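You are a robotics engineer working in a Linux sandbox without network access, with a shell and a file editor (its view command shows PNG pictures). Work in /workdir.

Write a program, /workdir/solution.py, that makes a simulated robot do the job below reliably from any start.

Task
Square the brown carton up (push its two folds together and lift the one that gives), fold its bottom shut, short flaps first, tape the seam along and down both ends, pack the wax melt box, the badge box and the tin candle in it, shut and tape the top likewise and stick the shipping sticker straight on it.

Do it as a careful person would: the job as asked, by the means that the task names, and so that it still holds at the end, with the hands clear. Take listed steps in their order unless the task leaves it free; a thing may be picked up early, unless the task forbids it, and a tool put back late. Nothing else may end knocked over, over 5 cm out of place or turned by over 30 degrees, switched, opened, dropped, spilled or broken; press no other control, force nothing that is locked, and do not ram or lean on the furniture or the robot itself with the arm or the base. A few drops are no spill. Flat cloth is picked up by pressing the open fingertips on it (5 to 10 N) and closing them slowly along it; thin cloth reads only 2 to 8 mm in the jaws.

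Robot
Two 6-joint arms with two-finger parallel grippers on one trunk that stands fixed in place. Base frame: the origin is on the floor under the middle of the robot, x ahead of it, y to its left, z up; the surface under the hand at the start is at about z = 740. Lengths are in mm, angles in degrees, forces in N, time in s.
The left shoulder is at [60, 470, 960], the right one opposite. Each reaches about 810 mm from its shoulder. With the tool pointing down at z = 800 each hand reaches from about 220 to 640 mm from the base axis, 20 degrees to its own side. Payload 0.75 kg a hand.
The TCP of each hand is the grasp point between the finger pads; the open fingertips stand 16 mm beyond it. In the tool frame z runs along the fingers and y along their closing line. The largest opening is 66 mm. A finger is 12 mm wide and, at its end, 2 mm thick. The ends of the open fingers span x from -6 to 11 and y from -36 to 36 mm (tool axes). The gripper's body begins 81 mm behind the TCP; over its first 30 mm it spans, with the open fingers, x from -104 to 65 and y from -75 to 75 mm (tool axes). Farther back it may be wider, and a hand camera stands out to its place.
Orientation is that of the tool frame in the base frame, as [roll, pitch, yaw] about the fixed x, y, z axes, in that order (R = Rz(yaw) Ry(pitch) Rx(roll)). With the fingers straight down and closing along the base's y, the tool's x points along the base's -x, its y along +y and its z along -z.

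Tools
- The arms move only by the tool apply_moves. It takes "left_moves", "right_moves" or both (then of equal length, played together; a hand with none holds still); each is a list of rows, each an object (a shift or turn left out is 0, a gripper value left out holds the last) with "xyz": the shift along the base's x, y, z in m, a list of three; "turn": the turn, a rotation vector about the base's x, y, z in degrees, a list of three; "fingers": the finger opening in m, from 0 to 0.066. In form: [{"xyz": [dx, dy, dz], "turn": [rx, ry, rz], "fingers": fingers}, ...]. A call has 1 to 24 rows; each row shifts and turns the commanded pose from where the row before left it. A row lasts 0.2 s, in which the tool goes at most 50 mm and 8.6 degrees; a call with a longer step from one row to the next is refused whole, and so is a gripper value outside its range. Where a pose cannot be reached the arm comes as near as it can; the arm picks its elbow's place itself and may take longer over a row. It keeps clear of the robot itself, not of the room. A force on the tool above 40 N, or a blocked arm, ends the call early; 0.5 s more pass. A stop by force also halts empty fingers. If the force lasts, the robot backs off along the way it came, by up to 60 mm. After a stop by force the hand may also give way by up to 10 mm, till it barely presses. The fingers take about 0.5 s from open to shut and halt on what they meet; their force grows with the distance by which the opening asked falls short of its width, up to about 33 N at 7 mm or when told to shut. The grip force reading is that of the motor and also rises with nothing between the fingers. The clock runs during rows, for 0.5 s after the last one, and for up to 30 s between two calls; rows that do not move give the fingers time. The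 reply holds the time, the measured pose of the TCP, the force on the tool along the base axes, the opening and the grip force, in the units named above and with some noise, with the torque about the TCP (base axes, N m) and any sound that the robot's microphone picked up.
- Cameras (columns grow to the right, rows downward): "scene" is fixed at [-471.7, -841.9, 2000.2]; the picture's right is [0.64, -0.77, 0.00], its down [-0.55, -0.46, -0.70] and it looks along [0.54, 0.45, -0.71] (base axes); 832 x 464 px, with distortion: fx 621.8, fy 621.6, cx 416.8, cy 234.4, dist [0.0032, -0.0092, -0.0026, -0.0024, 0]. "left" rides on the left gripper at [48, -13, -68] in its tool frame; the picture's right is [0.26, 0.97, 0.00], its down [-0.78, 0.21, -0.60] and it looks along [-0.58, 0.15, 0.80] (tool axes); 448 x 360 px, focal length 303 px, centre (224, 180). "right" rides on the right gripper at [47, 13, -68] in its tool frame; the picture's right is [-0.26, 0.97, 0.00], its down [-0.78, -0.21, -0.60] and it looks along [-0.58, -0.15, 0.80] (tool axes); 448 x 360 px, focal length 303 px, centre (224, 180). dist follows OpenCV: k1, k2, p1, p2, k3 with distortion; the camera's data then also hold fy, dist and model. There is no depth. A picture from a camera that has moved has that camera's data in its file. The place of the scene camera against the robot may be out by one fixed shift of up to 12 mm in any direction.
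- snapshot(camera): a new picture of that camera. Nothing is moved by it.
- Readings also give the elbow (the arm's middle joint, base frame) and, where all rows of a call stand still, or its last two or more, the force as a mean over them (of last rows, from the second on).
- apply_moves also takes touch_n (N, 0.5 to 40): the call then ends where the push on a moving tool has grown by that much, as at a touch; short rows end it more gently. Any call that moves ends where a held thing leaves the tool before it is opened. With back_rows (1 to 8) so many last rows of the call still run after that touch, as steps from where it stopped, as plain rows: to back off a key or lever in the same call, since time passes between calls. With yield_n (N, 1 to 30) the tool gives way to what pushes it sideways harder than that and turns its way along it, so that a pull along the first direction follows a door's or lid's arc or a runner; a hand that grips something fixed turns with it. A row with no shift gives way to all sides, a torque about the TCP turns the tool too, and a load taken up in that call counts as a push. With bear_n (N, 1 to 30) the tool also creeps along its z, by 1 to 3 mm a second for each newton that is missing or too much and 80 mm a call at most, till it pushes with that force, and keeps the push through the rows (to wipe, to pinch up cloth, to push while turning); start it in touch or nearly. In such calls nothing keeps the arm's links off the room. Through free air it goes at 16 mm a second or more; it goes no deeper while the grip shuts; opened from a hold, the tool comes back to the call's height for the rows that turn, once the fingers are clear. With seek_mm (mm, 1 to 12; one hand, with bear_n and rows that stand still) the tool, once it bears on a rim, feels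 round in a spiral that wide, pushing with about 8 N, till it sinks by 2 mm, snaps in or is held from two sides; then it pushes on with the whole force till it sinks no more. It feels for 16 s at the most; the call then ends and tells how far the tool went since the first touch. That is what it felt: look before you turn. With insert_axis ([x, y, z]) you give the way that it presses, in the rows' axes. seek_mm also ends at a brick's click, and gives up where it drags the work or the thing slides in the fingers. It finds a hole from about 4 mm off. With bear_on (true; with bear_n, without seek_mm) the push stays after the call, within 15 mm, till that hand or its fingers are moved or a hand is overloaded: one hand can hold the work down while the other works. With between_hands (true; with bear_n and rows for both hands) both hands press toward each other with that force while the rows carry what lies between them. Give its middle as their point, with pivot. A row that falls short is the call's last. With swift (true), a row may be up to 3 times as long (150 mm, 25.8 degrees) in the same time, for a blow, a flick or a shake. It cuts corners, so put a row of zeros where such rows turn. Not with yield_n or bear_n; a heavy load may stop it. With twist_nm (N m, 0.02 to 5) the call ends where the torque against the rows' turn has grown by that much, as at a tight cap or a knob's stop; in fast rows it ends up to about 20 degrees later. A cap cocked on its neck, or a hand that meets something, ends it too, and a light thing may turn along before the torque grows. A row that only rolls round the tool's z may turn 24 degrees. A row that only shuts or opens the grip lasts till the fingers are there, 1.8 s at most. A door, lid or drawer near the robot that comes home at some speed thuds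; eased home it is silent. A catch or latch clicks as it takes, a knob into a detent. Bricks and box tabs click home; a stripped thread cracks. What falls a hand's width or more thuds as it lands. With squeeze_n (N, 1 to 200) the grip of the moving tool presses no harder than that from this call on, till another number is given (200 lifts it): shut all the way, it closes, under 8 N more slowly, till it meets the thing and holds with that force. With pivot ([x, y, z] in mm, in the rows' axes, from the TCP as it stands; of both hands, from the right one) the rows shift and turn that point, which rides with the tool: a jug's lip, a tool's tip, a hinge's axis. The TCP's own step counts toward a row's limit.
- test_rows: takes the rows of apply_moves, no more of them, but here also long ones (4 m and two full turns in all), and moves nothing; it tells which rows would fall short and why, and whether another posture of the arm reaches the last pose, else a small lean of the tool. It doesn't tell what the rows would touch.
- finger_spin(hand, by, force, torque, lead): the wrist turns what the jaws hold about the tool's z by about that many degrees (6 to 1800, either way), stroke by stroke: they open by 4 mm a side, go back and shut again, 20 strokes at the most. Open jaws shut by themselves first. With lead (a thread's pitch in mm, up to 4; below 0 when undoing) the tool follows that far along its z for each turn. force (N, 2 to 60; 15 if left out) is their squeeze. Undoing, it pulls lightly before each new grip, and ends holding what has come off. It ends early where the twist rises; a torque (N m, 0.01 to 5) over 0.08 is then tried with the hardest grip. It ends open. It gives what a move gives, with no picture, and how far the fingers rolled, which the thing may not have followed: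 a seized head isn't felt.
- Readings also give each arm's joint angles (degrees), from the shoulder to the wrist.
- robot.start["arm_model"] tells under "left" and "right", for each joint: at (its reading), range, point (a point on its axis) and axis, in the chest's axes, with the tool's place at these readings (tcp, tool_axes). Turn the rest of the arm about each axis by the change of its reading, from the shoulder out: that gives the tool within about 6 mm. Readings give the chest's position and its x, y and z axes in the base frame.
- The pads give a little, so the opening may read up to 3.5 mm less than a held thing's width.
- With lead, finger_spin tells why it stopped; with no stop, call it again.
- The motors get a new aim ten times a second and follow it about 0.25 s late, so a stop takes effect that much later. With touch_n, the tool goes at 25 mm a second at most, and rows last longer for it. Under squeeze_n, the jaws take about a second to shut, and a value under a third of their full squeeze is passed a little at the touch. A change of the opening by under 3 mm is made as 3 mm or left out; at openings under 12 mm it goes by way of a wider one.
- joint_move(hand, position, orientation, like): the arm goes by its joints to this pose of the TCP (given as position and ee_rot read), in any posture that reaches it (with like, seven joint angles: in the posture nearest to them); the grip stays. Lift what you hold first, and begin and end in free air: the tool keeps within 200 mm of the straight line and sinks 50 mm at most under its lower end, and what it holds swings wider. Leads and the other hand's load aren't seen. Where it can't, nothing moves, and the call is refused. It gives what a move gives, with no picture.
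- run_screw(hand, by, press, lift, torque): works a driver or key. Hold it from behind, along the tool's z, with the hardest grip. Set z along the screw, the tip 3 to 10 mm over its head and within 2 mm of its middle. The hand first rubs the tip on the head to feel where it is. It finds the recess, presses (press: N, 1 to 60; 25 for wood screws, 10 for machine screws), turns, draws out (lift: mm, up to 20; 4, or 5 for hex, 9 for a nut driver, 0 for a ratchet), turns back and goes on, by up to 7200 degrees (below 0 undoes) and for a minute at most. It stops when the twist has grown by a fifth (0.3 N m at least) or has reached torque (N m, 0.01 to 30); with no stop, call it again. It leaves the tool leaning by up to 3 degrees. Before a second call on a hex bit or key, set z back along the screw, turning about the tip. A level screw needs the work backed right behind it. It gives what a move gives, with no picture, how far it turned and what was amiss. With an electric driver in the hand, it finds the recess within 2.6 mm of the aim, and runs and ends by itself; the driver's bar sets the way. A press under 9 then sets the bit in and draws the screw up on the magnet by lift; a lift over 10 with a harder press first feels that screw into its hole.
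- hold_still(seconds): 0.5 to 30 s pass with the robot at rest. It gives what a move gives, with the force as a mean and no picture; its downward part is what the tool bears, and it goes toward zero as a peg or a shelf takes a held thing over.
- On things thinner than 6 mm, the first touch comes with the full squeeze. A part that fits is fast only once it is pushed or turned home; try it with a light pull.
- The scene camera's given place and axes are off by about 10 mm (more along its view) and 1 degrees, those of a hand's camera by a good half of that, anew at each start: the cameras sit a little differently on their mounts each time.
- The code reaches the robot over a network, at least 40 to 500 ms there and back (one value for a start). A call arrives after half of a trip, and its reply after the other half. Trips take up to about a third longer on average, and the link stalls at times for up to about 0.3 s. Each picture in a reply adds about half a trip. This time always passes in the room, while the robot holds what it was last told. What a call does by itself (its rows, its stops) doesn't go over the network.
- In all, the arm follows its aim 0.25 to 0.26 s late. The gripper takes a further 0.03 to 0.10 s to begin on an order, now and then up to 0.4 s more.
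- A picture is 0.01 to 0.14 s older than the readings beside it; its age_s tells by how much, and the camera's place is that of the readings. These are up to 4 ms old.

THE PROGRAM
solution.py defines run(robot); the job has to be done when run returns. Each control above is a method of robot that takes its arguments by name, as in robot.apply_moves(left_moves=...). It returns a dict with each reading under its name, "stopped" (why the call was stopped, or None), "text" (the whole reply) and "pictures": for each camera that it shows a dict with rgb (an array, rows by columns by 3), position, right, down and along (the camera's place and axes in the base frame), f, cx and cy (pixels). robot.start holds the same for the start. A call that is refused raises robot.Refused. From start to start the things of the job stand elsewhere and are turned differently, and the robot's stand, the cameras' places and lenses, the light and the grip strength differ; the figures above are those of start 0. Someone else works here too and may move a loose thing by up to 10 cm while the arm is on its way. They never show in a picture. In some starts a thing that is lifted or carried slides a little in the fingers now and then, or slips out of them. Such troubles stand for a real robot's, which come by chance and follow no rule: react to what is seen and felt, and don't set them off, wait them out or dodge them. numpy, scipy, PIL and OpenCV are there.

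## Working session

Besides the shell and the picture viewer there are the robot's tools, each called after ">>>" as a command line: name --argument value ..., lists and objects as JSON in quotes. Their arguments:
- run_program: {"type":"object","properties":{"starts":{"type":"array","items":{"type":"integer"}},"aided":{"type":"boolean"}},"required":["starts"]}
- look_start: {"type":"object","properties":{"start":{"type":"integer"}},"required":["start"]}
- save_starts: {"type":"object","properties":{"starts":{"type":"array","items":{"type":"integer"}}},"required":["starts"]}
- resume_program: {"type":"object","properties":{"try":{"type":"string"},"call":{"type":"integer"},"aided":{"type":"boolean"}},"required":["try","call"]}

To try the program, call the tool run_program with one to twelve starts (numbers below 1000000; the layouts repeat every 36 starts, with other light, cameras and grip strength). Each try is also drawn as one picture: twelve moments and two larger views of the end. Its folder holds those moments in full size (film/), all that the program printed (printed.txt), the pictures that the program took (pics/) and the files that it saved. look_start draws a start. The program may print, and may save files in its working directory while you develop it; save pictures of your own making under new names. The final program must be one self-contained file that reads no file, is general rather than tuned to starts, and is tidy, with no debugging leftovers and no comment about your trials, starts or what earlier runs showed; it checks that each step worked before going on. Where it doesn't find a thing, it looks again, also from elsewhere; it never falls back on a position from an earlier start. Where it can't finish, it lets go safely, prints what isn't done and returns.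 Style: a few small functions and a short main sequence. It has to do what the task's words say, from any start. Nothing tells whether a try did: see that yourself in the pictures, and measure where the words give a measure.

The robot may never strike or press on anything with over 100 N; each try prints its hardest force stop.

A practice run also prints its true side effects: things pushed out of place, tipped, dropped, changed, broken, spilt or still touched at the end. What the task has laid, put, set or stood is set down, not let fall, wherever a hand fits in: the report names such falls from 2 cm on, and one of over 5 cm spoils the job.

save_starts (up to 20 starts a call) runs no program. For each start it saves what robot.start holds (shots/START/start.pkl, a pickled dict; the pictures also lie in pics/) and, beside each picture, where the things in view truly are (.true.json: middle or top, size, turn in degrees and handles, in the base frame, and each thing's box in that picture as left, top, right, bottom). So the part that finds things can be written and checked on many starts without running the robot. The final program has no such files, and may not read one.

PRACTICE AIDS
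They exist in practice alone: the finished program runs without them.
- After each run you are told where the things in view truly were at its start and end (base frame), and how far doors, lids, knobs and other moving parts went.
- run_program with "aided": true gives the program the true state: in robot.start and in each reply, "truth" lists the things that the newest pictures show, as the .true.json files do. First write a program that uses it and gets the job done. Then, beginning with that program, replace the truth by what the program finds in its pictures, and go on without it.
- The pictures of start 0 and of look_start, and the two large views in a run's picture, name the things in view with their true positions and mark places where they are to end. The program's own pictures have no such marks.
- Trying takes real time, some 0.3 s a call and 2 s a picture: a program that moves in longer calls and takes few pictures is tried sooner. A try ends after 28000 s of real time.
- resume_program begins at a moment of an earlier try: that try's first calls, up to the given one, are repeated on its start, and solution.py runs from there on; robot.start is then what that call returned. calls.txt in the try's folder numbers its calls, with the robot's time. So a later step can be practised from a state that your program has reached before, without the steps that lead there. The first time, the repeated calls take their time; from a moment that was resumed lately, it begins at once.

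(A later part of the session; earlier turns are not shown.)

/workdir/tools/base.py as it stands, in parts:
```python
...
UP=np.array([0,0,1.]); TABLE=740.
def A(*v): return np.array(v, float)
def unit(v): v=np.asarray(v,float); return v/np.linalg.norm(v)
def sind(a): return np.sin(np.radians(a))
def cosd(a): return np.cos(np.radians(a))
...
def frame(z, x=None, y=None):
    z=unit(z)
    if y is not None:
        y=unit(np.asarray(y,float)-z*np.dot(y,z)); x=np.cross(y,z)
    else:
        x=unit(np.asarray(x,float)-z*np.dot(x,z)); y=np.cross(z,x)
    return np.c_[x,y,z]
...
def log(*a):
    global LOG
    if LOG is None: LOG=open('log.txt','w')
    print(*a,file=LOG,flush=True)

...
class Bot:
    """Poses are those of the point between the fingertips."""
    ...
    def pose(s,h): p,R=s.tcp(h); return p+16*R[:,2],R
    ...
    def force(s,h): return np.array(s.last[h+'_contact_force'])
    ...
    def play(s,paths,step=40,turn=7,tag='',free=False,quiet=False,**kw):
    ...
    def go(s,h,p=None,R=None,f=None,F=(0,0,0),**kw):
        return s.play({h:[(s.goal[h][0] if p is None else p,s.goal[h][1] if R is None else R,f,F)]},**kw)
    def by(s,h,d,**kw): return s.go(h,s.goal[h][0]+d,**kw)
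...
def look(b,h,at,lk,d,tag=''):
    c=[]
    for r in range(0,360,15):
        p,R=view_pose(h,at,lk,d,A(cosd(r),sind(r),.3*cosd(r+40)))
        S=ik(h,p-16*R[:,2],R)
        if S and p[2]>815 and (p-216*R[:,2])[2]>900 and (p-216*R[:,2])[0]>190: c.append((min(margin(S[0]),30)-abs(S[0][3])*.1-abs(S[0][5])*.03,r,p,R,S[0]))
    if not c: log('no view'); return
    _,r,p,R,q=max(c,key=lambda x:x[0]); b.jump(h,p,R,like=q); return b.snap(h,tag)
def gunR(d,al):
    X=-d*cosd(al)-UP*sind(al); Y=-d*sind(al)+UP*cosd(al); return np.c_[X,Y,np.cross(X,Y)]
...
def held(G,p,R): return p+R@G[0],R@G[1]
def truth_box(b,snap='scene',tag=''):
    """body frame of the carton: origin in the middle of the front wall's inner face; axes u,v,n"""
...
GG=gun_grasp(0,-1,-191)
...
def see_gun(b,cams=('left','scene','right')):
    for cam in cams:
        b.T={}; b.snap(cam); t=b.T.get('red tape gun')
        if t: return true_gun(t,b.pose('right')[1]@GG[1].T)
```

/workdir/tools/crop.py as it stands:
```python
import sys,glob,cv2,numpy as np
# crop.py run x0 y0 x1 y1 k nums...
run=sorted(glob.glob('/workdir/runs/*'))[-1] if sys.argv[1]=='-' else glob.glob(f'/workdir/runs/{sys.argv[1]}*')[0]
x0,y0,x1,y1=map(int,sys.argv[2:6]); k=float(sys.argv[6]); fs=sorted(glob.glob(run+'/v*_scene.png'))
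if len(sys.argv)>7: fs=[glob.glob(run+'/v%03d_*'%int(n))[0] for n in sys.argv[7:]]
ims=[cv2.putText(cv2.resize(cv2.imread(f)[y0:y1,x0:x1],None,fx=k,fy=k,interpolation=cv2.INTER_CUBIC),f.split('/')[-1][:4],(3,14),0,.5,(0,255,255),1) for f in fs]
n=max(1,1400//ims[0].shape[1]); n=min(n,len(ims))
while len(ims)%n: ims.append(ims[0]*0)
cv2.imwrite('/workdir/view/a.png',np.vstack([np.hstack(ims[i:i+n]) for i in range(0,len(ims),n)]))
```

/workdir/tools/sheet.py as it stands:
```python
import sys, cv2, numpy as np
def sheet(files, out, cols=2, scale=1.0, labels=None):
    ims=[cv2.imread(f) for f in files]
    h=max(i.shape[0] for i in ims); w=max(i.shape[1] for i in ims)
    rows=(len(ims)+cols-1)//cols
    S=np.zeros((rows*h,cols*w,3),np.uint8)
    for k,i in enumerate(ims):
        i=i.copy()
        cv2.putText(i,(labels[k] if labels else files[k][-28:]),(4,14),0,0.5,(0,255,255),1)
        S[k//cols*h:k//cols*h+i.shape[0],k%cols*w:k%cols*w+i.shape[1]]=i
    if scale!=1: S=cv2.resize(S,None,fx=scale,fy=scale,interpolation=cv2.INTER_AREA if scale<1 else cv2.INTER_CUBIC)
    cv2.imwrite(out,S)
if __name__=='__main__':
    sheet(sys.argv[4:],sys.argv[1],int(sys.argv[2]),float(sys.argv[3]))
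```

```bash
cd /workdir && for f in 22 26 27 30 31; do echo "--- e$f"; cat tools/e$f.py; done; tools/lg 061 | head -80
```

```text
--- e22
def run(robot):
    b=Bot(robot)
    b.go('right',A(380,-420,900),DOWN,66,free=True)
    def where():
        B=truth_box(b); u,v=B['R'][:,0],B['R'][:,1]; o=B['o']*A(1,1,0)+TABLE*UP
        return u,v,lambda a,c,z:o+a*u+c*v+z*UP
    u,v,P=where(); L=28
    RL=frame(sind(L)*u-cosd(L)*UP,x=-v); RR=frame(-sind(L)*u-cosd(L)*UP,x=-v)
    b.play({'left':[(P(-118,0,70),RL,0)],'right':[(P(270,0,70),RR,0)]},free=True,quiet=True)
    b.play({'left':[(P(-118,0,10),RL,0)],'right':[(P(270,0,10),RR,0)]},free=True,quiet=True)
    Z={h:p[2]-TABLE+.5 for h,p in b.touch(SIDE,-UP,25).items()}
    RS={'left':RL,'right':RR}; U={'left':-106,'right':256}; want={'left':Z['left']+3.3-4*sind(L),'right':Z['right']+7.9-4*sind(L)}; z=dict(want)
    for i in range(4):
        b.play({h:[(P(U[h]-SIDE[h]*16,0,want[h]+8),RS[h]),(P(U[h]-SIDE[h]*8,0,z[h]),RS[h]),(P(U[h],0,z[h]),RS[h],0,3*SIDE[h]*u)] for h in SIDE},step=4,tag='seat')
        e={h:b.at(h)[2]-TABLE-want[h] for h in SIDE}; log('   e',e)
        if max(map(abs,e.values()))<.6: break
        for h in SIDE: z[h]-=e[h]
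    p0={h:b.at(h) for h in SIDE}
    for F in (7,11,15,19):
        b.play({h:[(p0[h],RS[h],0,SIDE[h]*F*u)] for h in SIDE},step=6,tag=f'push{F}')
        if max(np.linalg.norm(b.at(h)-p0[h]) for h in SIDE)>12: truth_box(b); return
    truth_box(b)
    pl,pr=b.at('left'),b.at('right'); dr=0
    for t in [6,10,16,24,32,40,50,60,68,76,84,92,100,108,116,124,112,100,92]:
        r=cosd(t)*u+sind(t)*UP; tg=-sind(t)*u+cosd(t)*UP
        S=np.interp(t,[8,35,60,95,125],[20,12,9,8,3]); M=2.5*min(1,(t-2)/35)
        F=M*tg-S*r
        mv={'right':[(pr+(150+dr)*r-150*(cosd(2)*u+sind(2)*UP),RR,0,F)]}
        if t<=76: mv['left']=[(pl,RL,0,-(F@u)*u)]
        elif t==84: b.go('left',pl-30*u+5*UP); b.by('left',-60*u+140*UP)
        b.play(mv,step=6,tag=f'th{t}')
        dr+=.6*(b.at('right')-b.goal['right'][0])@r
        if t in(10,32,60,76,84,100,124,92): truth_box(b)
    b.by('right',20*u+30*UP); truth_box(b)
    robot.hold_still(seconds=20); truth_box(b)
    pickle.dump(b.hist,open('hist.pkl','wb'))
--- e26
def run(robot):
    b=Bot(robot)
    B=truth_box(b); u=unit(B['R'][:,0]*A(1,1,0)); H=B['o']+105*u; R=b.pose('right')[1]
    for t in (138,146,154,160):
        b.go('right',H+140*(cosd(t)*u+sind(t)*UP)+4*(sind(t)*u-cosd(t)*UP),step=6,tag=f'th{t}'); truth_box(b)
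    robot.hold_still(seconds=5)
    for t in (146,130,115,100,88):
        b.go('right',H+140*(cosd(t)*u+sind(t)*UP)+4*(sind(t)*u-cosd(t)*UP),step=8,tag=f'th{t}')
    truth_box(b)
    b.by('right',60*u+30*UP); truth_box(b)
    robot.hold_still(seconds=20); truth_box(b)
--- e27
def run(robot):
    b=Bot(robot)
    b.by('right',A(0,-40,60),f=60,free=True)
    B=truth_box(b); u=B['R'][:,0]; c0=B['c'].copy(); a0=np.degrees(np.arctan2(u[1],u[0])); th=B['th']
    be,ga,sag=48,15,7; c1=A(345,-120,0); a1=-62
    g=A(75*cosd(th)+105-58,-126+24,75*sind(th)+1.7)
    z=A(-sind(be),cosd(be),0); G=frame(z,x=-np.cross([0,0,1],z))
    def pose(t,up=0):
        u=az(a0+(a1-a0)*t); ph=90*t
        M=rot(u,-ph)@np.c_[u,np.cross(UP,u),UP]
        c=c0+(c1-c0)*t; c[2]=740+126*sind(ph)+(75*sind(th)+3.5)*cosd(ph)+up
        R=rot(u,-max(sag,ga-ph))@M@G
        return c+M@(g+A(0,0,50*sind(sag)*min(1,t*5))),R
    P=[pose(t,20*min(1,t*3)) for t in np.linspace(0,1,10)]
    m,Q=trace('right',P); log(m,Q[0])
    p,R=P[0]
    b.go('right',A(380,-250,1040)); b.jump('right',p-50*R[:,2]+130*UP,R,like=Q[0]); truth_box(b); b.go('right',p-55*R[:,2],R,60,free=True); truth_box(b); b.snap('right')
    b.go('right',p,R,40,step=15); truth_box(b)
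    b.grip('right',0); truth_box(b)
    b.play({'right':P[1:]},step=20,turn=6,tag='carry'); truth_box(b)
    b.touch(['right'],-UP,50,step=2); truth_box(b)
    b.grip('right',28); truth_box(b)
    b.by('right',50*UP,step=20); B=truth_box(b)
    u=unit(B['R'][:,0]*A(1,1,0)); w=np.cross(UP,u); c=B['c']*A(1,1,0)+913*UP; L=35
    RS={h:frame(s*u*sind(L)-UP*cosd(L),x=s*u) for h,s in SIDE.items()}
    def at(h,ph,r=55,off=5): s=SIDE[h]; return c-s*u*105+r*(s*u*sind(ph)+UP*cosd(ph))+off*(-s*u*cosd(ph)+UP*sind(ph))
    for h in ('left','right'):
        p=at(h,0,off=35)+70*UP; m,Q=trace(h,[(p,RS[h])]+[(at(h,a),RS[h]) for a in (0,45,90,130)]); log(h,m,Q[0]); b.jump(h,p,RS[h],like=Q[0])
    b.play({h:[(at(h,0,off=30),RS[h],0)] for h in SIDE},free=True); truth_box(b)
    b.play({h:[(at(h,0),RS[h],0)] for h in SIDE},step=8); truth_box(b)
    for a in (20,40,60,80,90):
        b.play({h:[(at(h,a-10),RS[h]),(at(h,a),RS[h])] for h in SIDE},step=8,tag=f'ph{a}'); truth_box(b)
    b.snap('left'); b.snap('right')
--- e30
def run(robot):
    b=Bot(robot); B=truth_box(b)
    u=unit(B['R'][:,0]*A(1,1,0)); w=np.cross(UP,u); c=B['c']*A(1,1,0)+913*UP
    def at(h,ph,r=55,off=4,d=u,half=105): s=SIDE[h]; return c-s*d*half+r*(s*d*sind(ph)+UP*cosd(ph))+off*(-s*d*cosd(ph)+UP*sind(ph))
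    RS=lambda h,L:frame(SIDE[h]*u*sind(L)-UP*cosd(L),x=SIDE[h]*u)
    b.play({h:[(at(h,70,r=50,off=14),RS(h,35)),(at(h,70,r=36,off=14),RS(h,35)),(at(h,85,r=36),RS(h,35))] for h in SIDE},step=8); truth_box(b)
    for a,L in ((105,35),(120,35),(135,30),(150,25),(165,20)):
        b.play({h:[(at(h,a-7,r=36,off=6),RS(h,L)),(at(h,a,r=36,off=6),RS(h,L))] for h in SIDE},step=8,tag=f'ph{a}'); truth_box(b)
    robot.hold_still(seconds=15); truth_box(b)
    b.play({h:[(at(h,a,r=36,off=6),RS(h,30)) for a in (140,120,100,85,70,50)]+[(at(h,50)+A(0,40*SIDE[h],90),RS(h,35))] for h in SIDE},step=8); B=truth_box(b)
    robot.hold_still(seconds=15); truth_box(b)
--- e31
def run(robot):
    b=Bot(robot); B=truth_box(b)
    u=unit(B['R'][:,0]*A(1,1,0)); a0=np.degrees(np.arctan2(u[1],u[0])); c0=B['c']*A(1,1,0)+970*UP; c1=A(385,-70,970)
    def pose(t,sx): u=az(a0*(1-t)); return c0+(c1-c0)*t-76.7*np.cross(UP,u),frame(-UP,x=sx*u)
    m,Q,sx=max([(*trace('right',[pose(t,sx) for t in (0,.3,.6,1)]),sx) for sx in (1,-1)],key=lambda x:x[0]); log(m,Q[0],Q[-1])
    b.by('left',A(0,120,20)); b.by('right',A(0,-30,40),f=50)
    p,R=pose(0,sx); b.go('right',p+70*UP,R,50,free=True); b.go('right',p,step=20,free=True); b.grip('right',0); truth_box(b)
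    b.play({'right':[(pose(t,sx)[0]+3*UP,pose(t,sx)[1]) for t in (0,.2,.4,.6,.8,1)]+[pose(1,sx)]},step=15,turn=6); truth_box(b)
    b.grip('right',40); b.by('right',50*UP); B=truth_box(b)
    u=unit(B['R'][:,0]*A(1,1,0)); w=np.cross(UP,u); c=B['c']*A(1,1,0)+917*UP
    def at(h,ph,r=58,off=7): s=SIDE[h]; return c+s*w*75+r*(-s*w*sind(ph)+UP*cosd(ph))+off*(s*w*cosd(ph)+UP*sind(ph))
    RS={h:frame(-s*w*sind(35)-UP*cosd(35),x=-s*w) for h,s in SIDE.items()}
    for h in SIDE:
        p=at(h,0,off=35)+60*UP; m,Q=trace(h,[(p,RS[h])]+[(at(h,a),RS[h]) for a in (0,45,90)]); log(h,m,Q[0],b.q(h)); b.go(h,p,RS[h],0)
    b.play({h:[(at(h,0,off=25),RS[h],0)] for h in SIDE},free=True); truth_box(b)
    F={h:0 for h in SIDE}
    for a in (0,8,16,28,40,52,64,76,88):
        n={h:-s*w*cosd(a)-UP*sind(a) for h,s in SIDE.items()}
        b.play({h:[(at(h,a),RS[h],0,n[h]*(min(7,a/2)+F[h]))] for h in SIDE},step=8,tag=f'ph{a}')
        for h in SIDE: F[h]=np.clip(F[h]+.3*(b.goal[h][0]-b.at(h))@n[h],-4,7)
        if a in (16,40,64,88): truth_box(b)
    robot.hold_still(seconds=15)
    b.play({h:[(at(h,a,off=9),RS[h]) for a in (75,60,45,30)]+[(at(h,30)+A(0,40*SIDE[h],70),RS[h])] for h in SIDE},step=10); truth_box(b)
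 [2] snap left bbf=90 bw=90 fbf=90 ftf=-0 lbf=90 lw=90 rbf=90 rw=90 ([384.0, -142.0, 866.0], -4.0, 90)
2 F3 read [119.2 -1.9 -49.5] true [118.9 -1.8 -48.6] F [8. 2.8 -4.7] Mz -0.28 op 21.6
 [4] snap left bbf=90 bw=90 fbf=90 ftf=-0 lbf=90 lw=90 rbf=90 rw=90 ([384.0, -142.0, 866.0], -4.0, 90)
4 120.5 -35 90 read [119.6 -2.9 -37.3] true [120.3 -1.8 -37.1] F [3.8 0.1 -6.6] Mz -0.32 op 21.6
 [6] snap left bbf=90 bw=90 fbf=90 ftf=-0 lbf=90 lw=90 rbf=90 rw=90 ([384.0, -142.0, 866.0], -4.0, 90)
6 120.5 -20 88 read [119.4 -0.6 -21.1] true [120. -0.3 -20.6] F [8.1 1.7 -4.9] Mz -0.30 op 21.6
 [8] snap left bbf=90 bw=90 fbf=90 ftf=-0 lbf=90 lw=90 rbf=90 rw=90 ([384.0, -142.0, 866.0], -4.0, 90)
8 120.5 -10 80 read [118.7 -1.3 -10.4] true [120.1 -0.5 -10.9] F [8.2 2.2 -4.5] Mz -0.33 op 21.6
 [10] snap left bbf=90 bw=90 fbf=90 ftf=-0 lbf=90 lw=90 rbf=90 rw=90 ([384.0, -142.0, 866.0], -4.0, 90)
10 120.5 0 72 read [114.8 1. 0.9] true [116.5 1.7 0.3] F [6.4 2. -3.3] Mz -0.19 op 21.6
 [12] snap left bbf=90 bw=90 fbf=90 ftf=-1 lbf=90 lw=90 rbf=90 rw=90 ([384.0, -142.0, 866.0], -4.0, 90)
12 117 8.5 66 read [109.4 -0.7 4.4] true [112.5 1.3 3.7] F [4.5 1.5 -3.8] Mz -0.10 op 21.6
 [14] snap left bbf=90 bw=90 fbf=90 ftf=-1 lbf=90 lw=90 rbf=90 rw=90 ([384.0, -142.0, 866.0], -4.0, 90)
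14 108.5 12 64 read [108.5 -7.2 5.3] true [110.8 -6.1 4.5] F [6.3 1.9 -2.2] Mz -0.31 op 21.6
 heard: rip
 [16] snap left bbf=90 bw=90 fbf=90 ftf=-1 lbf=90 lw=90 rbf=90 rw=90 ([384.0, -142.0, 866.0], -4.0, 90)
16 read [107.3 -14.7 4.8] true [112.8 -12.9 4.6] F [5.9 1.9 -0.1] Mz -0.53 op 21.6
 [18] snap left bbf=90 bw=90 fbf=90 ftf=-1 lbf=90 lw=90 rbf=90 rw=90 ([384.0, -142.0, 866.0], -4.0, 90)
18 read [100. -22.8 3.6] true [112. -15.6 4.4] F [8.8 0.9 -2.4] Mz -0.84 op 22.1
 heard: rip
 [20] snap left bbf=90 bw=90 fbf=90 ftf=-1 lbf=90 lw=90 rbf=90 rw=90 ([384.0, -142.0, 866.0], -4.0, 90)
20 read [65.8 -9.5 7.3] true [80.8 -0.5 10. ] F [3.1 0.8 1.1] Mz -0.36 op 22.3
 [21] snap scene bbf=90 fbf=90 ftf=-1 lbf=90 ltf=0 rbf=90 rtf=-0 rw=90 ([384.0, -142.0, 866.0], -4.0, 90)
 box o [383.8 -140.3 866.4] c [388.7 -65.5 866.3] u az -3.4 uz -0.00 vz -1.00 th 89.7
[22] l [344.1 -68.1 925.7] e [-4.9 -1.4 2.2] F [0 0 4] op 65.8 q [70 31 78 -33 42 54]
[23] l [319.4 -46.1 964.3] e [0.4 0.5 0.8] F [1 -4 -1] op 65.8 q [72 23 83 -33 45 55]
[24] l [318.4 151.1 999. ] e [-0.7 -2.2 5.5] F [1 -2 1] op 65.8 q [59 -12 121 -26 36 41]
[25] jump left [521.7 36.3 981.2] e [-2.5 0.8 6.8] q [36 36 57 25 58 -121] 
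 [26] snap left bbf=90 btf=3 bw=90 fbf=90 ftf=0 lbf=90 rbf=90 rtf=-0 rw=90 ([384.0, -144.0, 866.0], -4.0, 90)
```

View /workdir/start0/pics/000_scene.png

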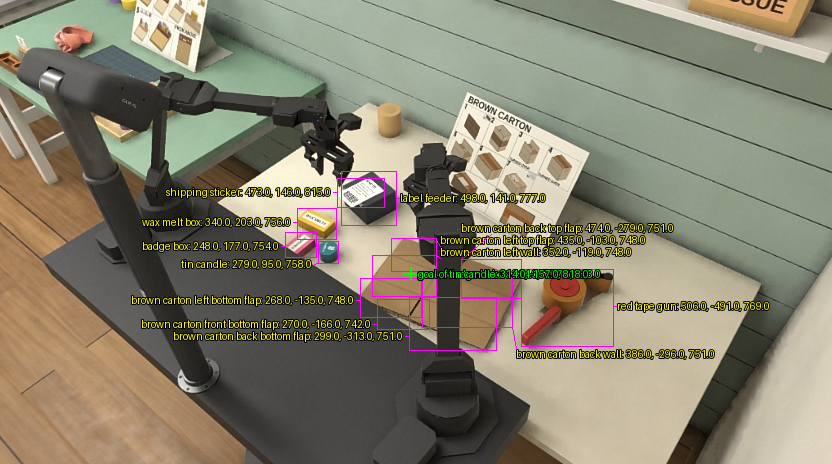

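View /workdir/runs/061_start33/film.png

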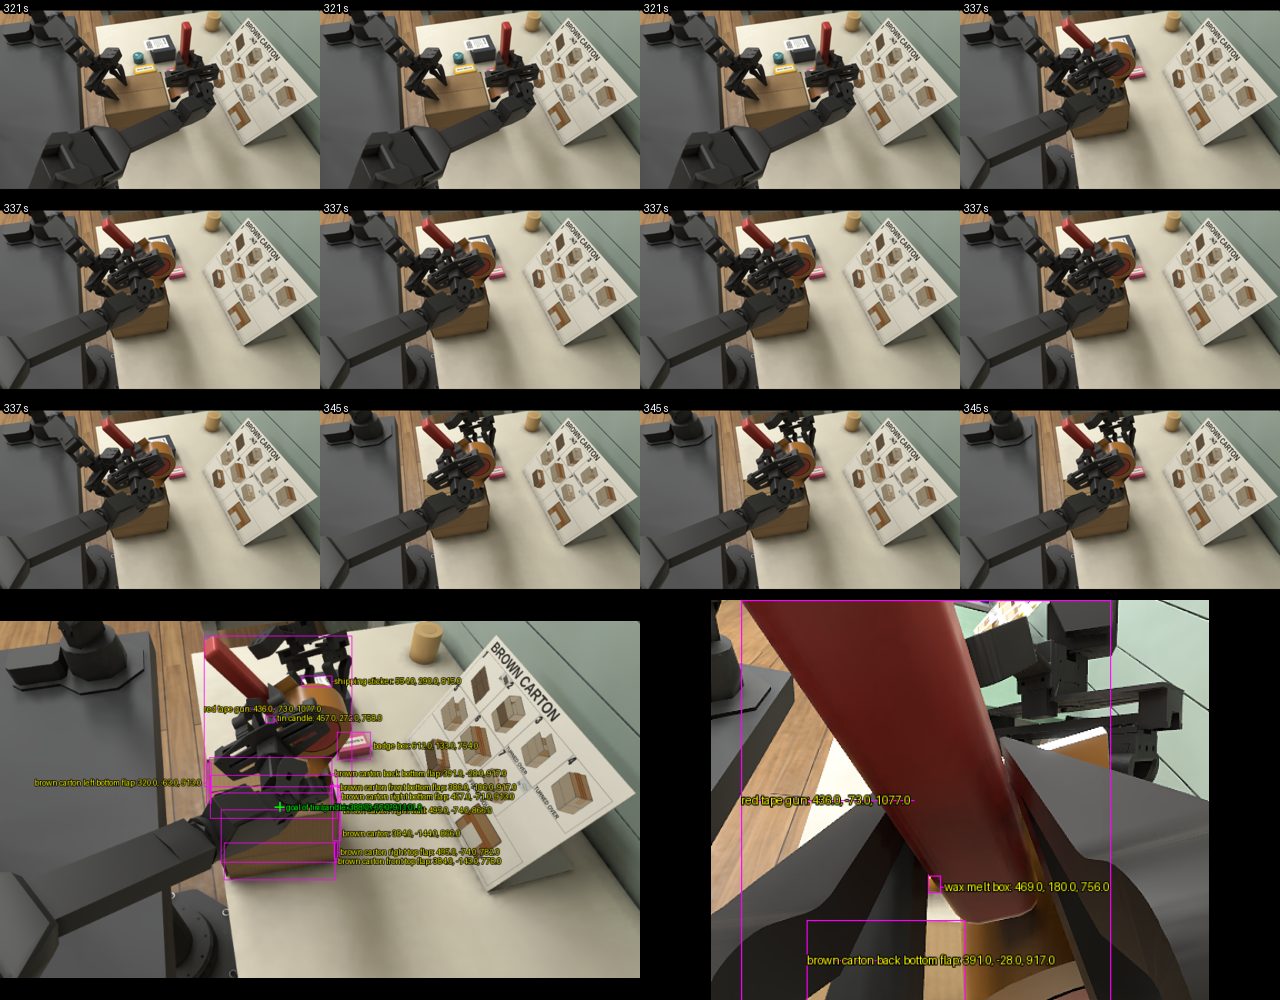

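```bash
cd /workdir && cat > tools/e44.py <<'EOF'
def run(robot):
    global GG
    b=Bot(robot); GG=b.GG; u,w,c=b.box
    G=lambda a,z,al,F=(0,0,0):(*held(GG,c+a*u+z*UP,gunR(-u,al)),None,F)
    loc=lambda o:A((o-c)@u,(o-c)@w,(o-c)[2])
    def mv(*P,tag='',step=5,see=True,**kw):
        b.play({'right':list(P)},step=step,turn=3,quiet=True,**kw); p,R=b.pose('right'); o=p-R@GG[1].T@GG[0]
        t=see_gun(b) if see else None
        log(b.n,tag,'read',loc(o),'true',loc(t[0]) if t else '','F',b.force('right'),'Mz %.2f'%(R[:,2]@b.last['right_ft_torque']),'op',b.last['right_opening'])
        return 'heard' in b.last['text']
    nY=lambda al:-gunR(-u,al)[:,1]
    for F in (3,5,6,7,8,9,10,11,12,14,16):
        if mv(G(120.5,-50,90,F*nY(90)),tag=f'F{F}',see=F%2): break
        if mv(G(120.5,-47,90,F*nY(90)),G(120.5,-50,90,F*nY(90)),tag=f'F{F} roll',see=0): break
    F+=1
    for a,z,al in ((120.5,-40,90),(120.5,-30,90),(120.5,-20,90),(120.5,-10,88),(120.5,-3,85)): mv(G(a,z,al,F*nY(al)),tag=f'{a} {z} {al}')
    b.go('left',F=(0,0,0)); b.by('left',A(-30,20,40),step=10); b.by('left',A(0,200,30))
    look(b,'left',c+108*u-30*UP,A(-.35,-1,-.55),230)
EOF
tools/mk e44 059
```

```text
call 252 time 322.2 state of 322.2
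```

>>> resume_program --try "059_start33" --call 252 --aided true

```text
start 33: the program ran to its end; ended at 344 s after 27 calls; force stops 0; side effects: order gun is still touched; picture: runs/062_start33/film.png
truly, at the start (base frame, mm): brown carton middle [469.0, -5.0, 742.0], turned -90.0 degrees; wax melt box middle [469.0, 180.0, 756.0], turned 0.0 degrees; brown carton inside top [424.0, -5.0, 818.0], turned -90.0 degrees; badge box middle [612.0, 133.0, 754.0], turned 179.0 degrees; tin candle middle [457.0, 272.0, 758.0], turned 40.0 degrees; shipping sticker middle [554.0, 290.0, 815.0], turned -90.0 degrees; brown carton front bottom flap middle [380.0, -5.0, 742.0], turned to 0.0 degrees (shut 90.0, open 0.0); brown carton back bottom flap middle [380.0, -155.0, 751.0], turned to 0.0 degrees (shut 90.0, open 0.0); brown carton left bottom flap middle [384.0, 25.0, 748.0], turned to 0.0 degrees (shut 90.0, open 0.0); label feeder middle [580.0, 290.0, 777.0], turned -90.0 degrees; brown carton right bottom flap middle [384.0, -185.0, 744.0], turned to -0.0 degrees (shut 90.0, open 0.0); brown carton left wall middle [469.0, 25.0, 748.0], turned to 2.0 degrees (shut 90.0, open 0.0); brown carton back wall middle [469.0, -155.0, 751.0], turned to 178.0 degrees (shut 90.0, open 0.0); brown carton right wall middle [469.0, -185.0, 744.0], turned to 2.0 degrees (shut 90.0, open 0.0); brown carton left top flap middle [554.0, 25.0, 748.0], turned to 0.0 degrees (shut 90.0, open 0.0); brown carton front top flap middle [558.0, -5.0, 742.0], turned to 0.0 degrees (shut 90.0, open 0.0)
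truly, at the end (base frame, mm): brown carton middle [358.0, -138.0, 866.0], turned -2.0 degrees; wax melt box middle [469.0, 180.0, 756.0], turned 0.0 degrees; brown carton inside top [360.0, -61.0, 911.0], turned -2.0 degrees; tin candle middle [457.0, 272.0, 758.0], turned 40.0 degrees; shipping sticker middle [554.0, 290.0, 815.0], turned -90.0 degrees; red tape gun middle [520.0, -50.0, 1066.0], turned 21.0 degrees; brown carton right bottom flap middle [429.0, -63.0, 913.0], turned to 89.7 degrees (shut 90.0, open 0.0); brown carton right wall middle [467.0, -64.0, 866.0], turned to 89.8 degrees (shut 90.0, open 0.0); brown carton back bottom flap middle [362.0, -23.0, 917.0], turned to 90.0 degrees (shut 90.0, open 0.0); brown carton back wall middle [363.0, 16.0, 866.0], turned to 90.2 degrees (shut 90.0, open 0.0); brown carton front bottom flap middle [359.0, -100.0, 917.0], turned to 90.0 degrees (shut 90.0, open 0.0); brown carton right top flap middle [467.0, -65.0, 782.0], turned to -0.0 degrees (shut 90.0, open 0.0); brown carton back top flap middle [363.0, 15.0, 778.0], turned to 1.3 degrees (shut 90.0, open 0.0); brown carton left bottom flap middle [292.0, -59.0, 913.0], turned to 89.7 degrees (shut 90.0, open 0.0); brown carton left wall middle [254.0, -58.0, 866.0], turned to 89.8 degrees (shut 90.0, open 0.0); brown carton front top flap middle [358.0, -138.0, 778.0], turned to 0.0 degrees (shut 90.0, open 0.0)
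truly, parts that move: brown carton front bottom flap turns from 90 (shut) to 0 (open) degrees: 0 at the start, 0 to 90 on the way, 90 at the end; brown carton back bottom flap turns from 90 (shut) to 0 (open) degrees: 0 at the start, 0 to 90.3 on the way, 90 at the end; brown carton left bottom flap turns from 90 (shut) to 0 (open) degrees: 0 at the start, 0 to 90 on the way, 89.7 at the end; brown carton right bottom flap turns from 90 (shut) to 0 (open) degrees: -0 at the start, -0 to 90 on the way, 89.7 at the end; brown carton left wall turns from 90 (shut) to 0 (open) degrees: 2 at the start, 2 to 89.9 on the way, 89.8 at the end; brown carton back wall turns from 90 (shut) to 0 (open) degrees: 178 at the start, 90.1 to 178 on the way, 90.2 at the end; brown carton right wall turns from 90 (shut) to 0 (open) degrees: 2 at the start, 2 to 89.9 on the way, 89.8 at the end; brown carton left top flap turns from 90 (shut) to 0 (open) degrees: 0 at the start, 0 to 0 on the way, 0 at the end
```

```bash
cd /workdir && tools/lg 062 | grep -v snap; python3 tools/show.py - 3 448 all; ls runs/062*/
```

```text
2 F3 read [119.1 3.1 -49.8] true [118.5 3.2 -49.6] F [7.1 2.2 -5.2] Mz -0.24 op 21.6
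3 F3 roll read [119.3 2.8 -49.1] true F [2.9 -0.5 -3. ] Mz -0.35 op 21.6
5 F5 read [119.2 3.3 -49.2] true [120. 3.2 -49.1] F [3. -0.4 -3.5] Mz -0.44 op 21.6
6 F5 roll read [118.8 4. -49.7] true F [0.3 -1.4 -2.7] Mz -0.38 op 21.6
7 F6 read [118.5 4.7 -50. ] true F [2.7 -0.5 -3.3] Mz -0.47 op 21.6
8 F6 roll read [118.2 5.2 -49.7] true F [3.5 0.4 -2.5] Mz -0.46 op 21.6
10 F7 read [117.7 5.8 -49.9] true [118.9 5.1 -50.1] F [3.4 -0.5 -3.3] Mz -0.54 op 21.6
11 F7 roll read [116.8 6.3 -51.2] true F [3. -0.3 -2.7] Mz -0.57 op 21.6
 heard: rip
12 F8 read [116.6 6.8 -51.5] true F [3.9 -0.6 -3.4] Mz -0.63 op 21.6
14 120.5 -40 90 read [115.9 8. -45.6] true [118.5 8.6 -46.1] F [5.4 0.4 -7.3] Mz -0.74 op 21.6
 heard: rip
16 120.5 -30 90 read [115.7 9.3 -34.2] true [120.2 12.8 -34.6] F [5.2 0. -6.7] Mz -0.76 op 21.6
18 120.5 -20 90 read [115.8 9.1 -24.3] true [119.2 12.7 -24.6] F [6.4 -0.1 -6.3] Mz -0.78 op 21.6
 heard: rip
20 120.5 -10 88 read [114.5 7.9 -12.3] true [121.1 11.4 -12.9] F [9.9 2.4 -5.3] Mz -0.77 op 21.9
22 120.5 -3 85 read [114.1 8.1 -4.9] true [119.4 11.7 -5.4] F [10.4 2. -4.3] Mz -0.72 op 21.9
[23] l [344. -68.4 926. ] e [-5. -1.7 2.5] F [-2 1 5] op 65.8 q [70 31 78 -33 41 54]
 heard: rip
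[24] l [318.6 -46.7 964.9] e [-0.4 -0. 1.4] F [1 -4 1] op 65.8 q [72 23 83 -33 46 55]
[25] l [318.9 151.6 998.2] e [-0.1 -1.7 4.7] F [2 -3 -1] op 65.8 q [59 -12 122 -26 36 41]
[26] jump left [522.3 35.8 971.8] e [-2. 0.3 7.4] q [36 36 58 26 57 -121] 
calls.txt
film
film.png
log.txt
pics
printed.txt
shots.pkl
solution.py
states.pkl
v002_left.png
v005_left.png
v010_left.png
v014_left.png
v016_left.png
v018_left.png
v020_left.png
v022_left.png
v027_left.png
```

View /workdir/view/a.png

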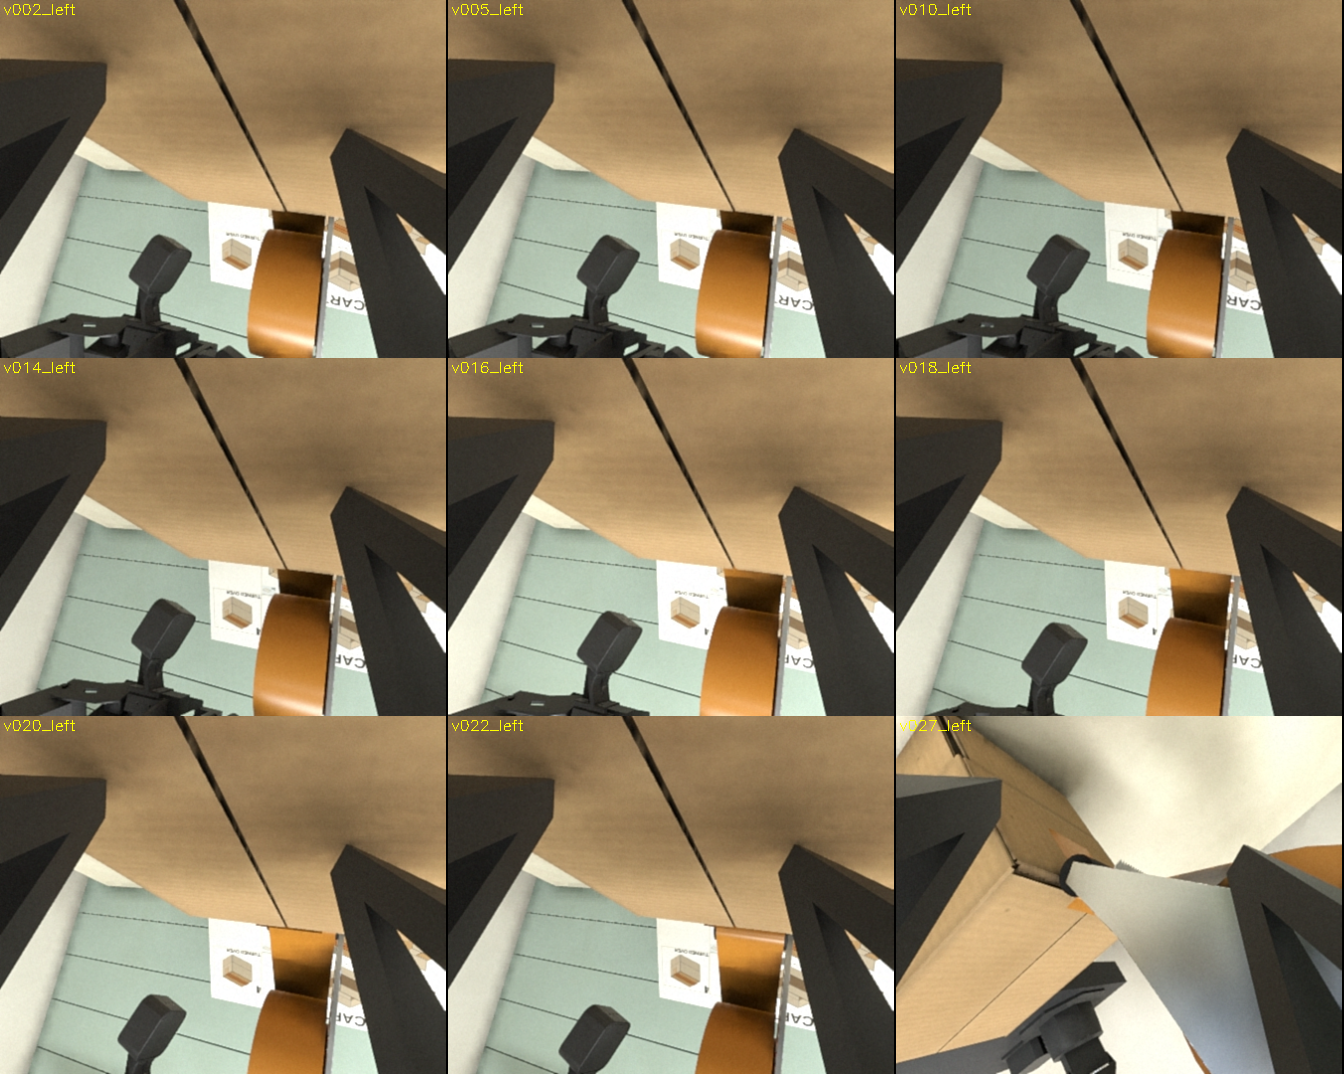

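```bash
cd /workdir && python3 tools/crop.py - 90 70 290 240 5 27
```

```text
(no output)
```

View /workdir/view/a.png

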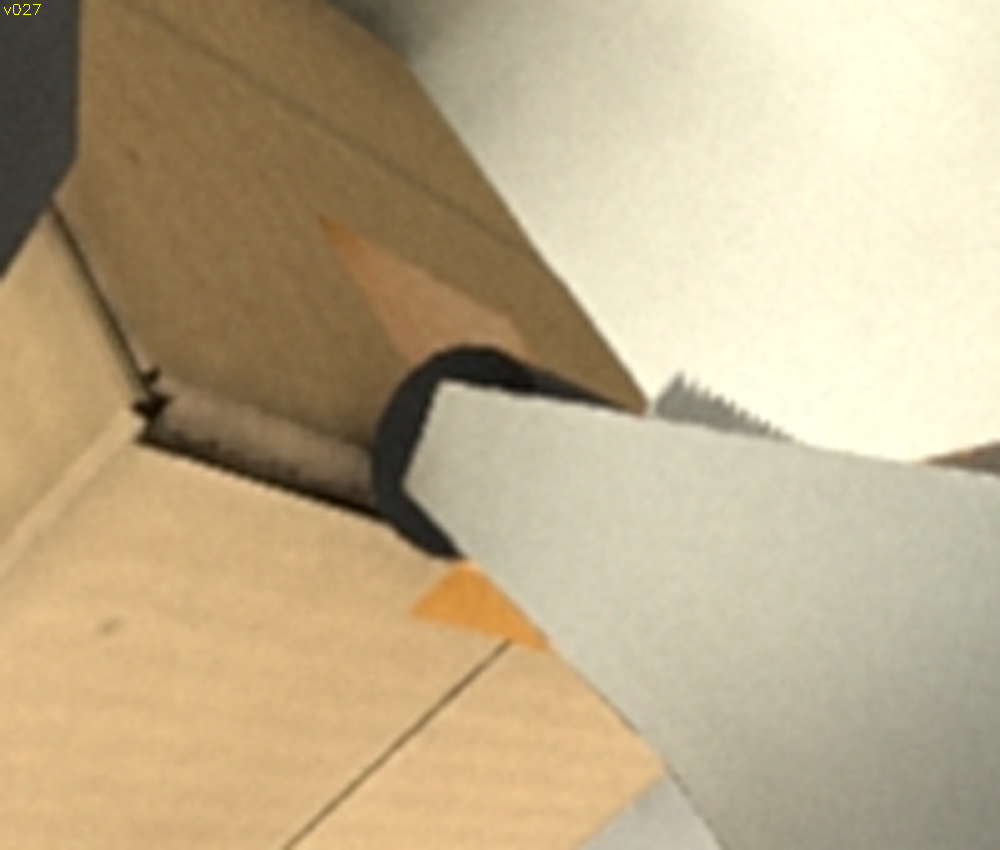

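```bash
cd /workdir
cat > tools/tp.py <<'EOF'
class Tp:
    def __init__(s,b):
        global GG
        s.b=b; GG=b.GG; s.u,s.w,s.c=b.box; s.dw=getattr(b,'dw',0)
    def G(s,a,z,al,F=(0,0,0)): return (*held(GG,s.c+a*s.u+z*UP+s.dw*s.w,gunR(-s.u,al)),None,np.asarray(F,float))
    def loc(s,o): return A((o-s.c)@s.u,(o-s.c)@s.w,(o-s.c)[2])
    def Mz(s): return s.b.pose('right')[1][:,2]@s.b.last['right_ft_torque']
    def mv(s,a,z,al,F=(0,0,0),see=True,step=5,**kw):
        b=s.b; b.dw=s.dw; st=b.play({'right':[s.G(a,z,al,F)]},step=step,turn=3,quiet=True,**kw); p,R=b.pose('right'); o=p-R@GG[1].T@GG[0]
        t=see_gun(b) if see else None
        log(b.n,f'{a} {z} {al}',np.round(A(np.dot(F,s.u),F[2]),1),'read',s.loc(o),'true',s.loc(t[0]) if t else '','F',b.force('right'),'Mz %.2f'%s.Mz(),'op',b.last['right_opening'])
        s.dw-=.6*s.loc(o)[1]
        return 'heard' in b.last['text']
    def nY(s,al): return -gunR(-s.u,al)[:,1]
EOF
cat tools/tp.py > tools/e45.py; cat >> tools/e45.py <<'EOF'
def run(robot):
    b=Bot(robot); t=Tp(b); u,w,c=b.box; t.dw=-5
    t.mv(120.5,5,78,5*t.nY(78)); t.mv(114,13,70,1.5*t.nY(70)); t.mv(102,14,66); t.mv(98,12,66,-5*UP); t.mv(90,12,66,-8*UP); t.mv(75,12,66,-8*UP); t.mv(62,12,66,-8*UP)
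    b.go('left',F=(0,0,0)); b.by('left',A(-10,10,30),step=10); b.by('left',A(0,130,10))
    RL=frame(-w*sind(50)-UP*cosd(50),x=-w)
    b.go('left',c+58*w+40*UP-10*u,RL,66,free=True); b.go('left',c+58*w+3*UP-10*u,F=-6*UP,step=8); b.go('left',F=-12*UP)
    B=truth_box(b); u=unit(B['R'][:,0]*A(1,1,0)); w=np.cross(UP,u); c=B['c']*A(1,1,0)+920.5*UP; b.box=u,w,c; t.u,t.w,t.c=b.box
    for a,al in ((40,60),(10,54),(-20,48),(-50,42),(-80,38),(-95,36)): t.mv(a,12,al,-7*UP)
    truth_box(b)
EOF
tools/mk e45 062 274
```

```text
call 274 time 336.0 state of 336.0
```

>>> resume_program --try "062_start33" --call 274 --aided true

```text
start 33: the program ran to its end; ended at 373 s after 34 calls; force stops 0; side effects: order carton back bottom is still touched; order gun is still touched; picture: runs/063_start33/film.png
truly, at the start (base frame, mm): brown carton middle [469.0, -5.0, 742.0], turned -90.0 degrees; wax melt box middle [469.0, 180.0, 756.0], turned 0.0 degrees; brown carton inside top [424.0, -5.0, 818.0], turned -90.0 degrees; badge box middle [612.0, 133.0, 754.0], turned 179.0 degrees; tin candle middle [457.0, 272.0, 758.0], turned 40.0 degrees; shipping sticker middle [554.0, 290.0, 815.0], turned -90.0 degrees; brown carton front bottom flap middle [380.0, -5.0, 742.0], turned to 0.0 degrees (shut 90.0, open 0.0); brown carton back bottom flap middle [380.0, -155.0, 751.0], turned to 0.0 degrees (shut 90.0, open 0.0); brown carton left bottom flap middle [384.0, 25.0, 748.0], turned to 0.0 degrees (shut 90.0, open 0.0); label feeder middle [580.0, 290.0, 777.0], turned -90.0 degrees; brown carton right bottom flap middle [384.0, -185.0, 744.0], turned to -0.0 degrees (shut 90.0, open 0.0); brown carton left wall middle [469.0, 25.0, 748.0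], turned to 2.0 degrees (shut 90.0, open 0.0); brown carton back wall middle [469.0, -155.0, 751.0], turned to 178.0 degrees (shut 90.0, open 0.0); brown carton right wall middle [469.0, -185.0, 744.0], turned to 2.0 degrees (shut 90.0, open 0.0); brown carton left top flap middle [554.0, 25.0, 748.0], turned to 0.0 degrees (shut 90.0, open 0.0); brown carton front top flap middle [558.0, -5.0, 742.0], turned to 0.0 degrees (shut 90.0, open 0.0)
truly, at the end (base frame, mm): brown carton middle [384.0, -143.0, 866.0], turned -4.0 degrees; wax melt box middle [469.0, 180.0, 756.0], turned 0.0 degrees; brown carton inside top [389.0, -67.0, 911.0], turned -4.0 degrees; badge box middle [612.0, 133.0, 754.0], turned 179.0 degrees; tin candle middle [457.0, 272.0, 758.0], turned 40.0 degrees; shipping sticker middle [554.0, 290.0, 815.0], turned -90.0 degrees; brown carton back bottom flap middle [391.0, -28.0, 917.0], turned to 90.3 degrees (shut 90.0, open 0.0); brown carton back wall middle [394.0, 10.0, 866.0], turned to 90.3 degrees (shut 90.0, open 0.0); red tape gun middle [221.0, -53.0, 1053.0], turned -5.0 degrees; brown carton left bottom flap middle [320.0, -62.0, 913.0], turned to 90.0 degrees (shut 90.0, open 0.0); brown carton right bottom flap middle [457.0, -71.0, 913.0], turned to 90.0 degrees (shut 90.0, open 0.0); brown carton front bottom flap middle [386.0, -105.0, 917.0], turned to 90.3 degrees (shut 90.0, open 0.0); brown carton left wall middle [282.0, -60.0, 866.0], turned to 89.7 degrees (shut 90.0, open 0.0); brown carton right wall middle [495.0, -73.0, 866.0], turned to 89.7 degrees (shut 90.0, open 0.0); brown carton back top flap middle [394.0, 8.0, 778.0], turned to 3.4 degrees (shut 90.0, open 0.0); brown carton left top flap middle [282.0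, -60.0, 781.0], turned to 0.0 degrees (shut 90.0, open 0.0)
truly, parts that move: brown carton front bottom flap turns from 90 (shut) to 0 (open) degrees: 0 at the start, 0 to 90.3 on the way, 90.3 at the end; brown carton back bottom flap turns from 90 (shut) to 0 (open) degrees: 0 at the start, 0 to 90.3 on the way, 90.3 at the end; brown carton left bottom flap turns from 90 (shut) to 0 (open) degrees: 0 at the start, 0 to 90 on the way, 90 at the end; brown carton right bottom flap turns from 90 (shut) to 0 (open) degrees: -0 at the start, -0 to 90 on the way, 90 at the end; brown carton left wall turns from 90 (shut) to 0 (open) degrees: 2 at the start, 2 to 89.9 on the way, 89.7 at the end; brown carton back wall turns from 90 (shut) to 0 (open) degrees: 178 at the start, 90.1 to 178 on the way, 90.3 at the end; brown carton right wall turns from 90 (shut) to 0 (open) degrees: 2 at the start, 2 to 89.9 on the way, 89.7 at the end; brown carton left top flap turns from 90 (shut) to 0 (open) degrees: 0 at the start, 0 to 0 on the way, 0 at the end
```

```bash
cd /workdir && tools/lg 063 | grep -v snap; python3 tools/show.py - 4 336 all
```

```text
 heard: rip
2 120.5 5 78 [-4.9 -1. ] read [105.4 6.6 5.3] true [109.7 9.4 4.6] F [5.7 2.4 -3.3] Mz -0.03 op 21.9
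4 114 13 70 [-1.4 -0.5] read [108.6 -5.8 11.6] true [111.4 -2.3 11.3] F [5.1 1.7 -5.9] Mz 0.17 op 21.6
6 102 14 66 [0. 0.] read [101.4 -5.6 14.2] true [104.7 0.8 13.8] F [4.5 1.8 -5.3] Mz 0.15 op 21.6
8 98 12 66 [0. -5.] read [103.2 -6.9 9.7] true [106.3 -1.1 8. ] F [5.3 2.1 -2.5] Mz -0.05 op 21.6
10 90 12 66 [0. -8.] read [104.5 -8.6 8.3] true [109. -4.2 6.7] F [6.8 2.2 -1.3] Mz -0.49 op 21.6
 heard: rip
12 75 12 66 [0. -8.] read [80.4 2.6 10.7] true [85.1 5.8 9.4] F [3.4 0.7 0.3] Mz -0.19 op 21.6
14 62 12 66 [0. -8.] read [66.7 0.4 10.8] true [71.8 4.3 10.3] F [3.3 1.9 0.2] Mz -0.15 op 21.6
[15] l [344. -67.6 925.4] e [-5. -0.9 1.9] F [-1 2 4] op 65.5 q [70 31 78 -33 42 54]
[16] l [338.5 -55.9 953.9] e [-0.5 0.8 0.4] F [2 -4 -1] op 65.8 q [70 27 79 -31 45 52]
[17] l [337.7 72. 964.6] e [-1.4 -1.4 1.1] F [1 -3 -1] op 65.8 q [63 5 109 -32 34 51]
[18] l [381.1 -3.5 953.3] e [-1.6 3.9 -7.2] F [-1 0 2] op 65.8 q [44 24 88 52 45 101]
[19] l [384. -4.8 921.5] e [1.4 2.6 -2. ] F [1 0 9] op 65.8 q [43 27 91 59 43 90]
[20] l [385.2 -3.4 921.2] e [2.5 4. -2.3] F [2 -1 14] op 65.8 q [43 27 91 58 43 90]
 box o [383.9 -141.3 866.4] c [388.7 -66.5 866.3] u az -3.5 uz -0.00 vz -1.00 th 89.8
 heard: rip
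23 40 12 60 [0. -7.] read [43.8 0.6 11. ] true [49.4 4. 9.6] F [3. 1.7 0. ] Mz -0.18 op 21.6
 heard: rip
25 10 12 54 [0. -7.] read [14.1 0.1 11.1] true [20.5 2.8 9.7] F [3.7 2.2 -0.6] Mz -0.15 op 21.6
27 -20 12 48 [0. -7.] read [-17.3 0.6 11.4] true [-10.9 4.2 9.5] F [2.2 2.2 -2.2] Mz -0.17 op 21.6
29 -50 12 42 [0. -7.] read [-47.4 0.2 11.6] true [-39.6 2.4 9.5] F [3.4 2.8 -0.9] Mz -0.21 op 21.6
31 -80 12 38 [0. -7.] read [-77.6 -0.4 12.1] true [-68.7 0.6 10. ] F [2.3 3.3 -0.5] Mz -0.24 op 21.6
 heard: rip
33 -95 12 36 [0. -7.] read [-89.9 -0.7 12. ] true [-81.6 0.5 9.8] F [2.4 3. -0.5] Mz -0.37 op 21.6
 box o [383.8 -141.3 866.1] c [388.7 -66.5 866.2] u az -3.5 uz -0.00 vz -1.00 th 89.7
```

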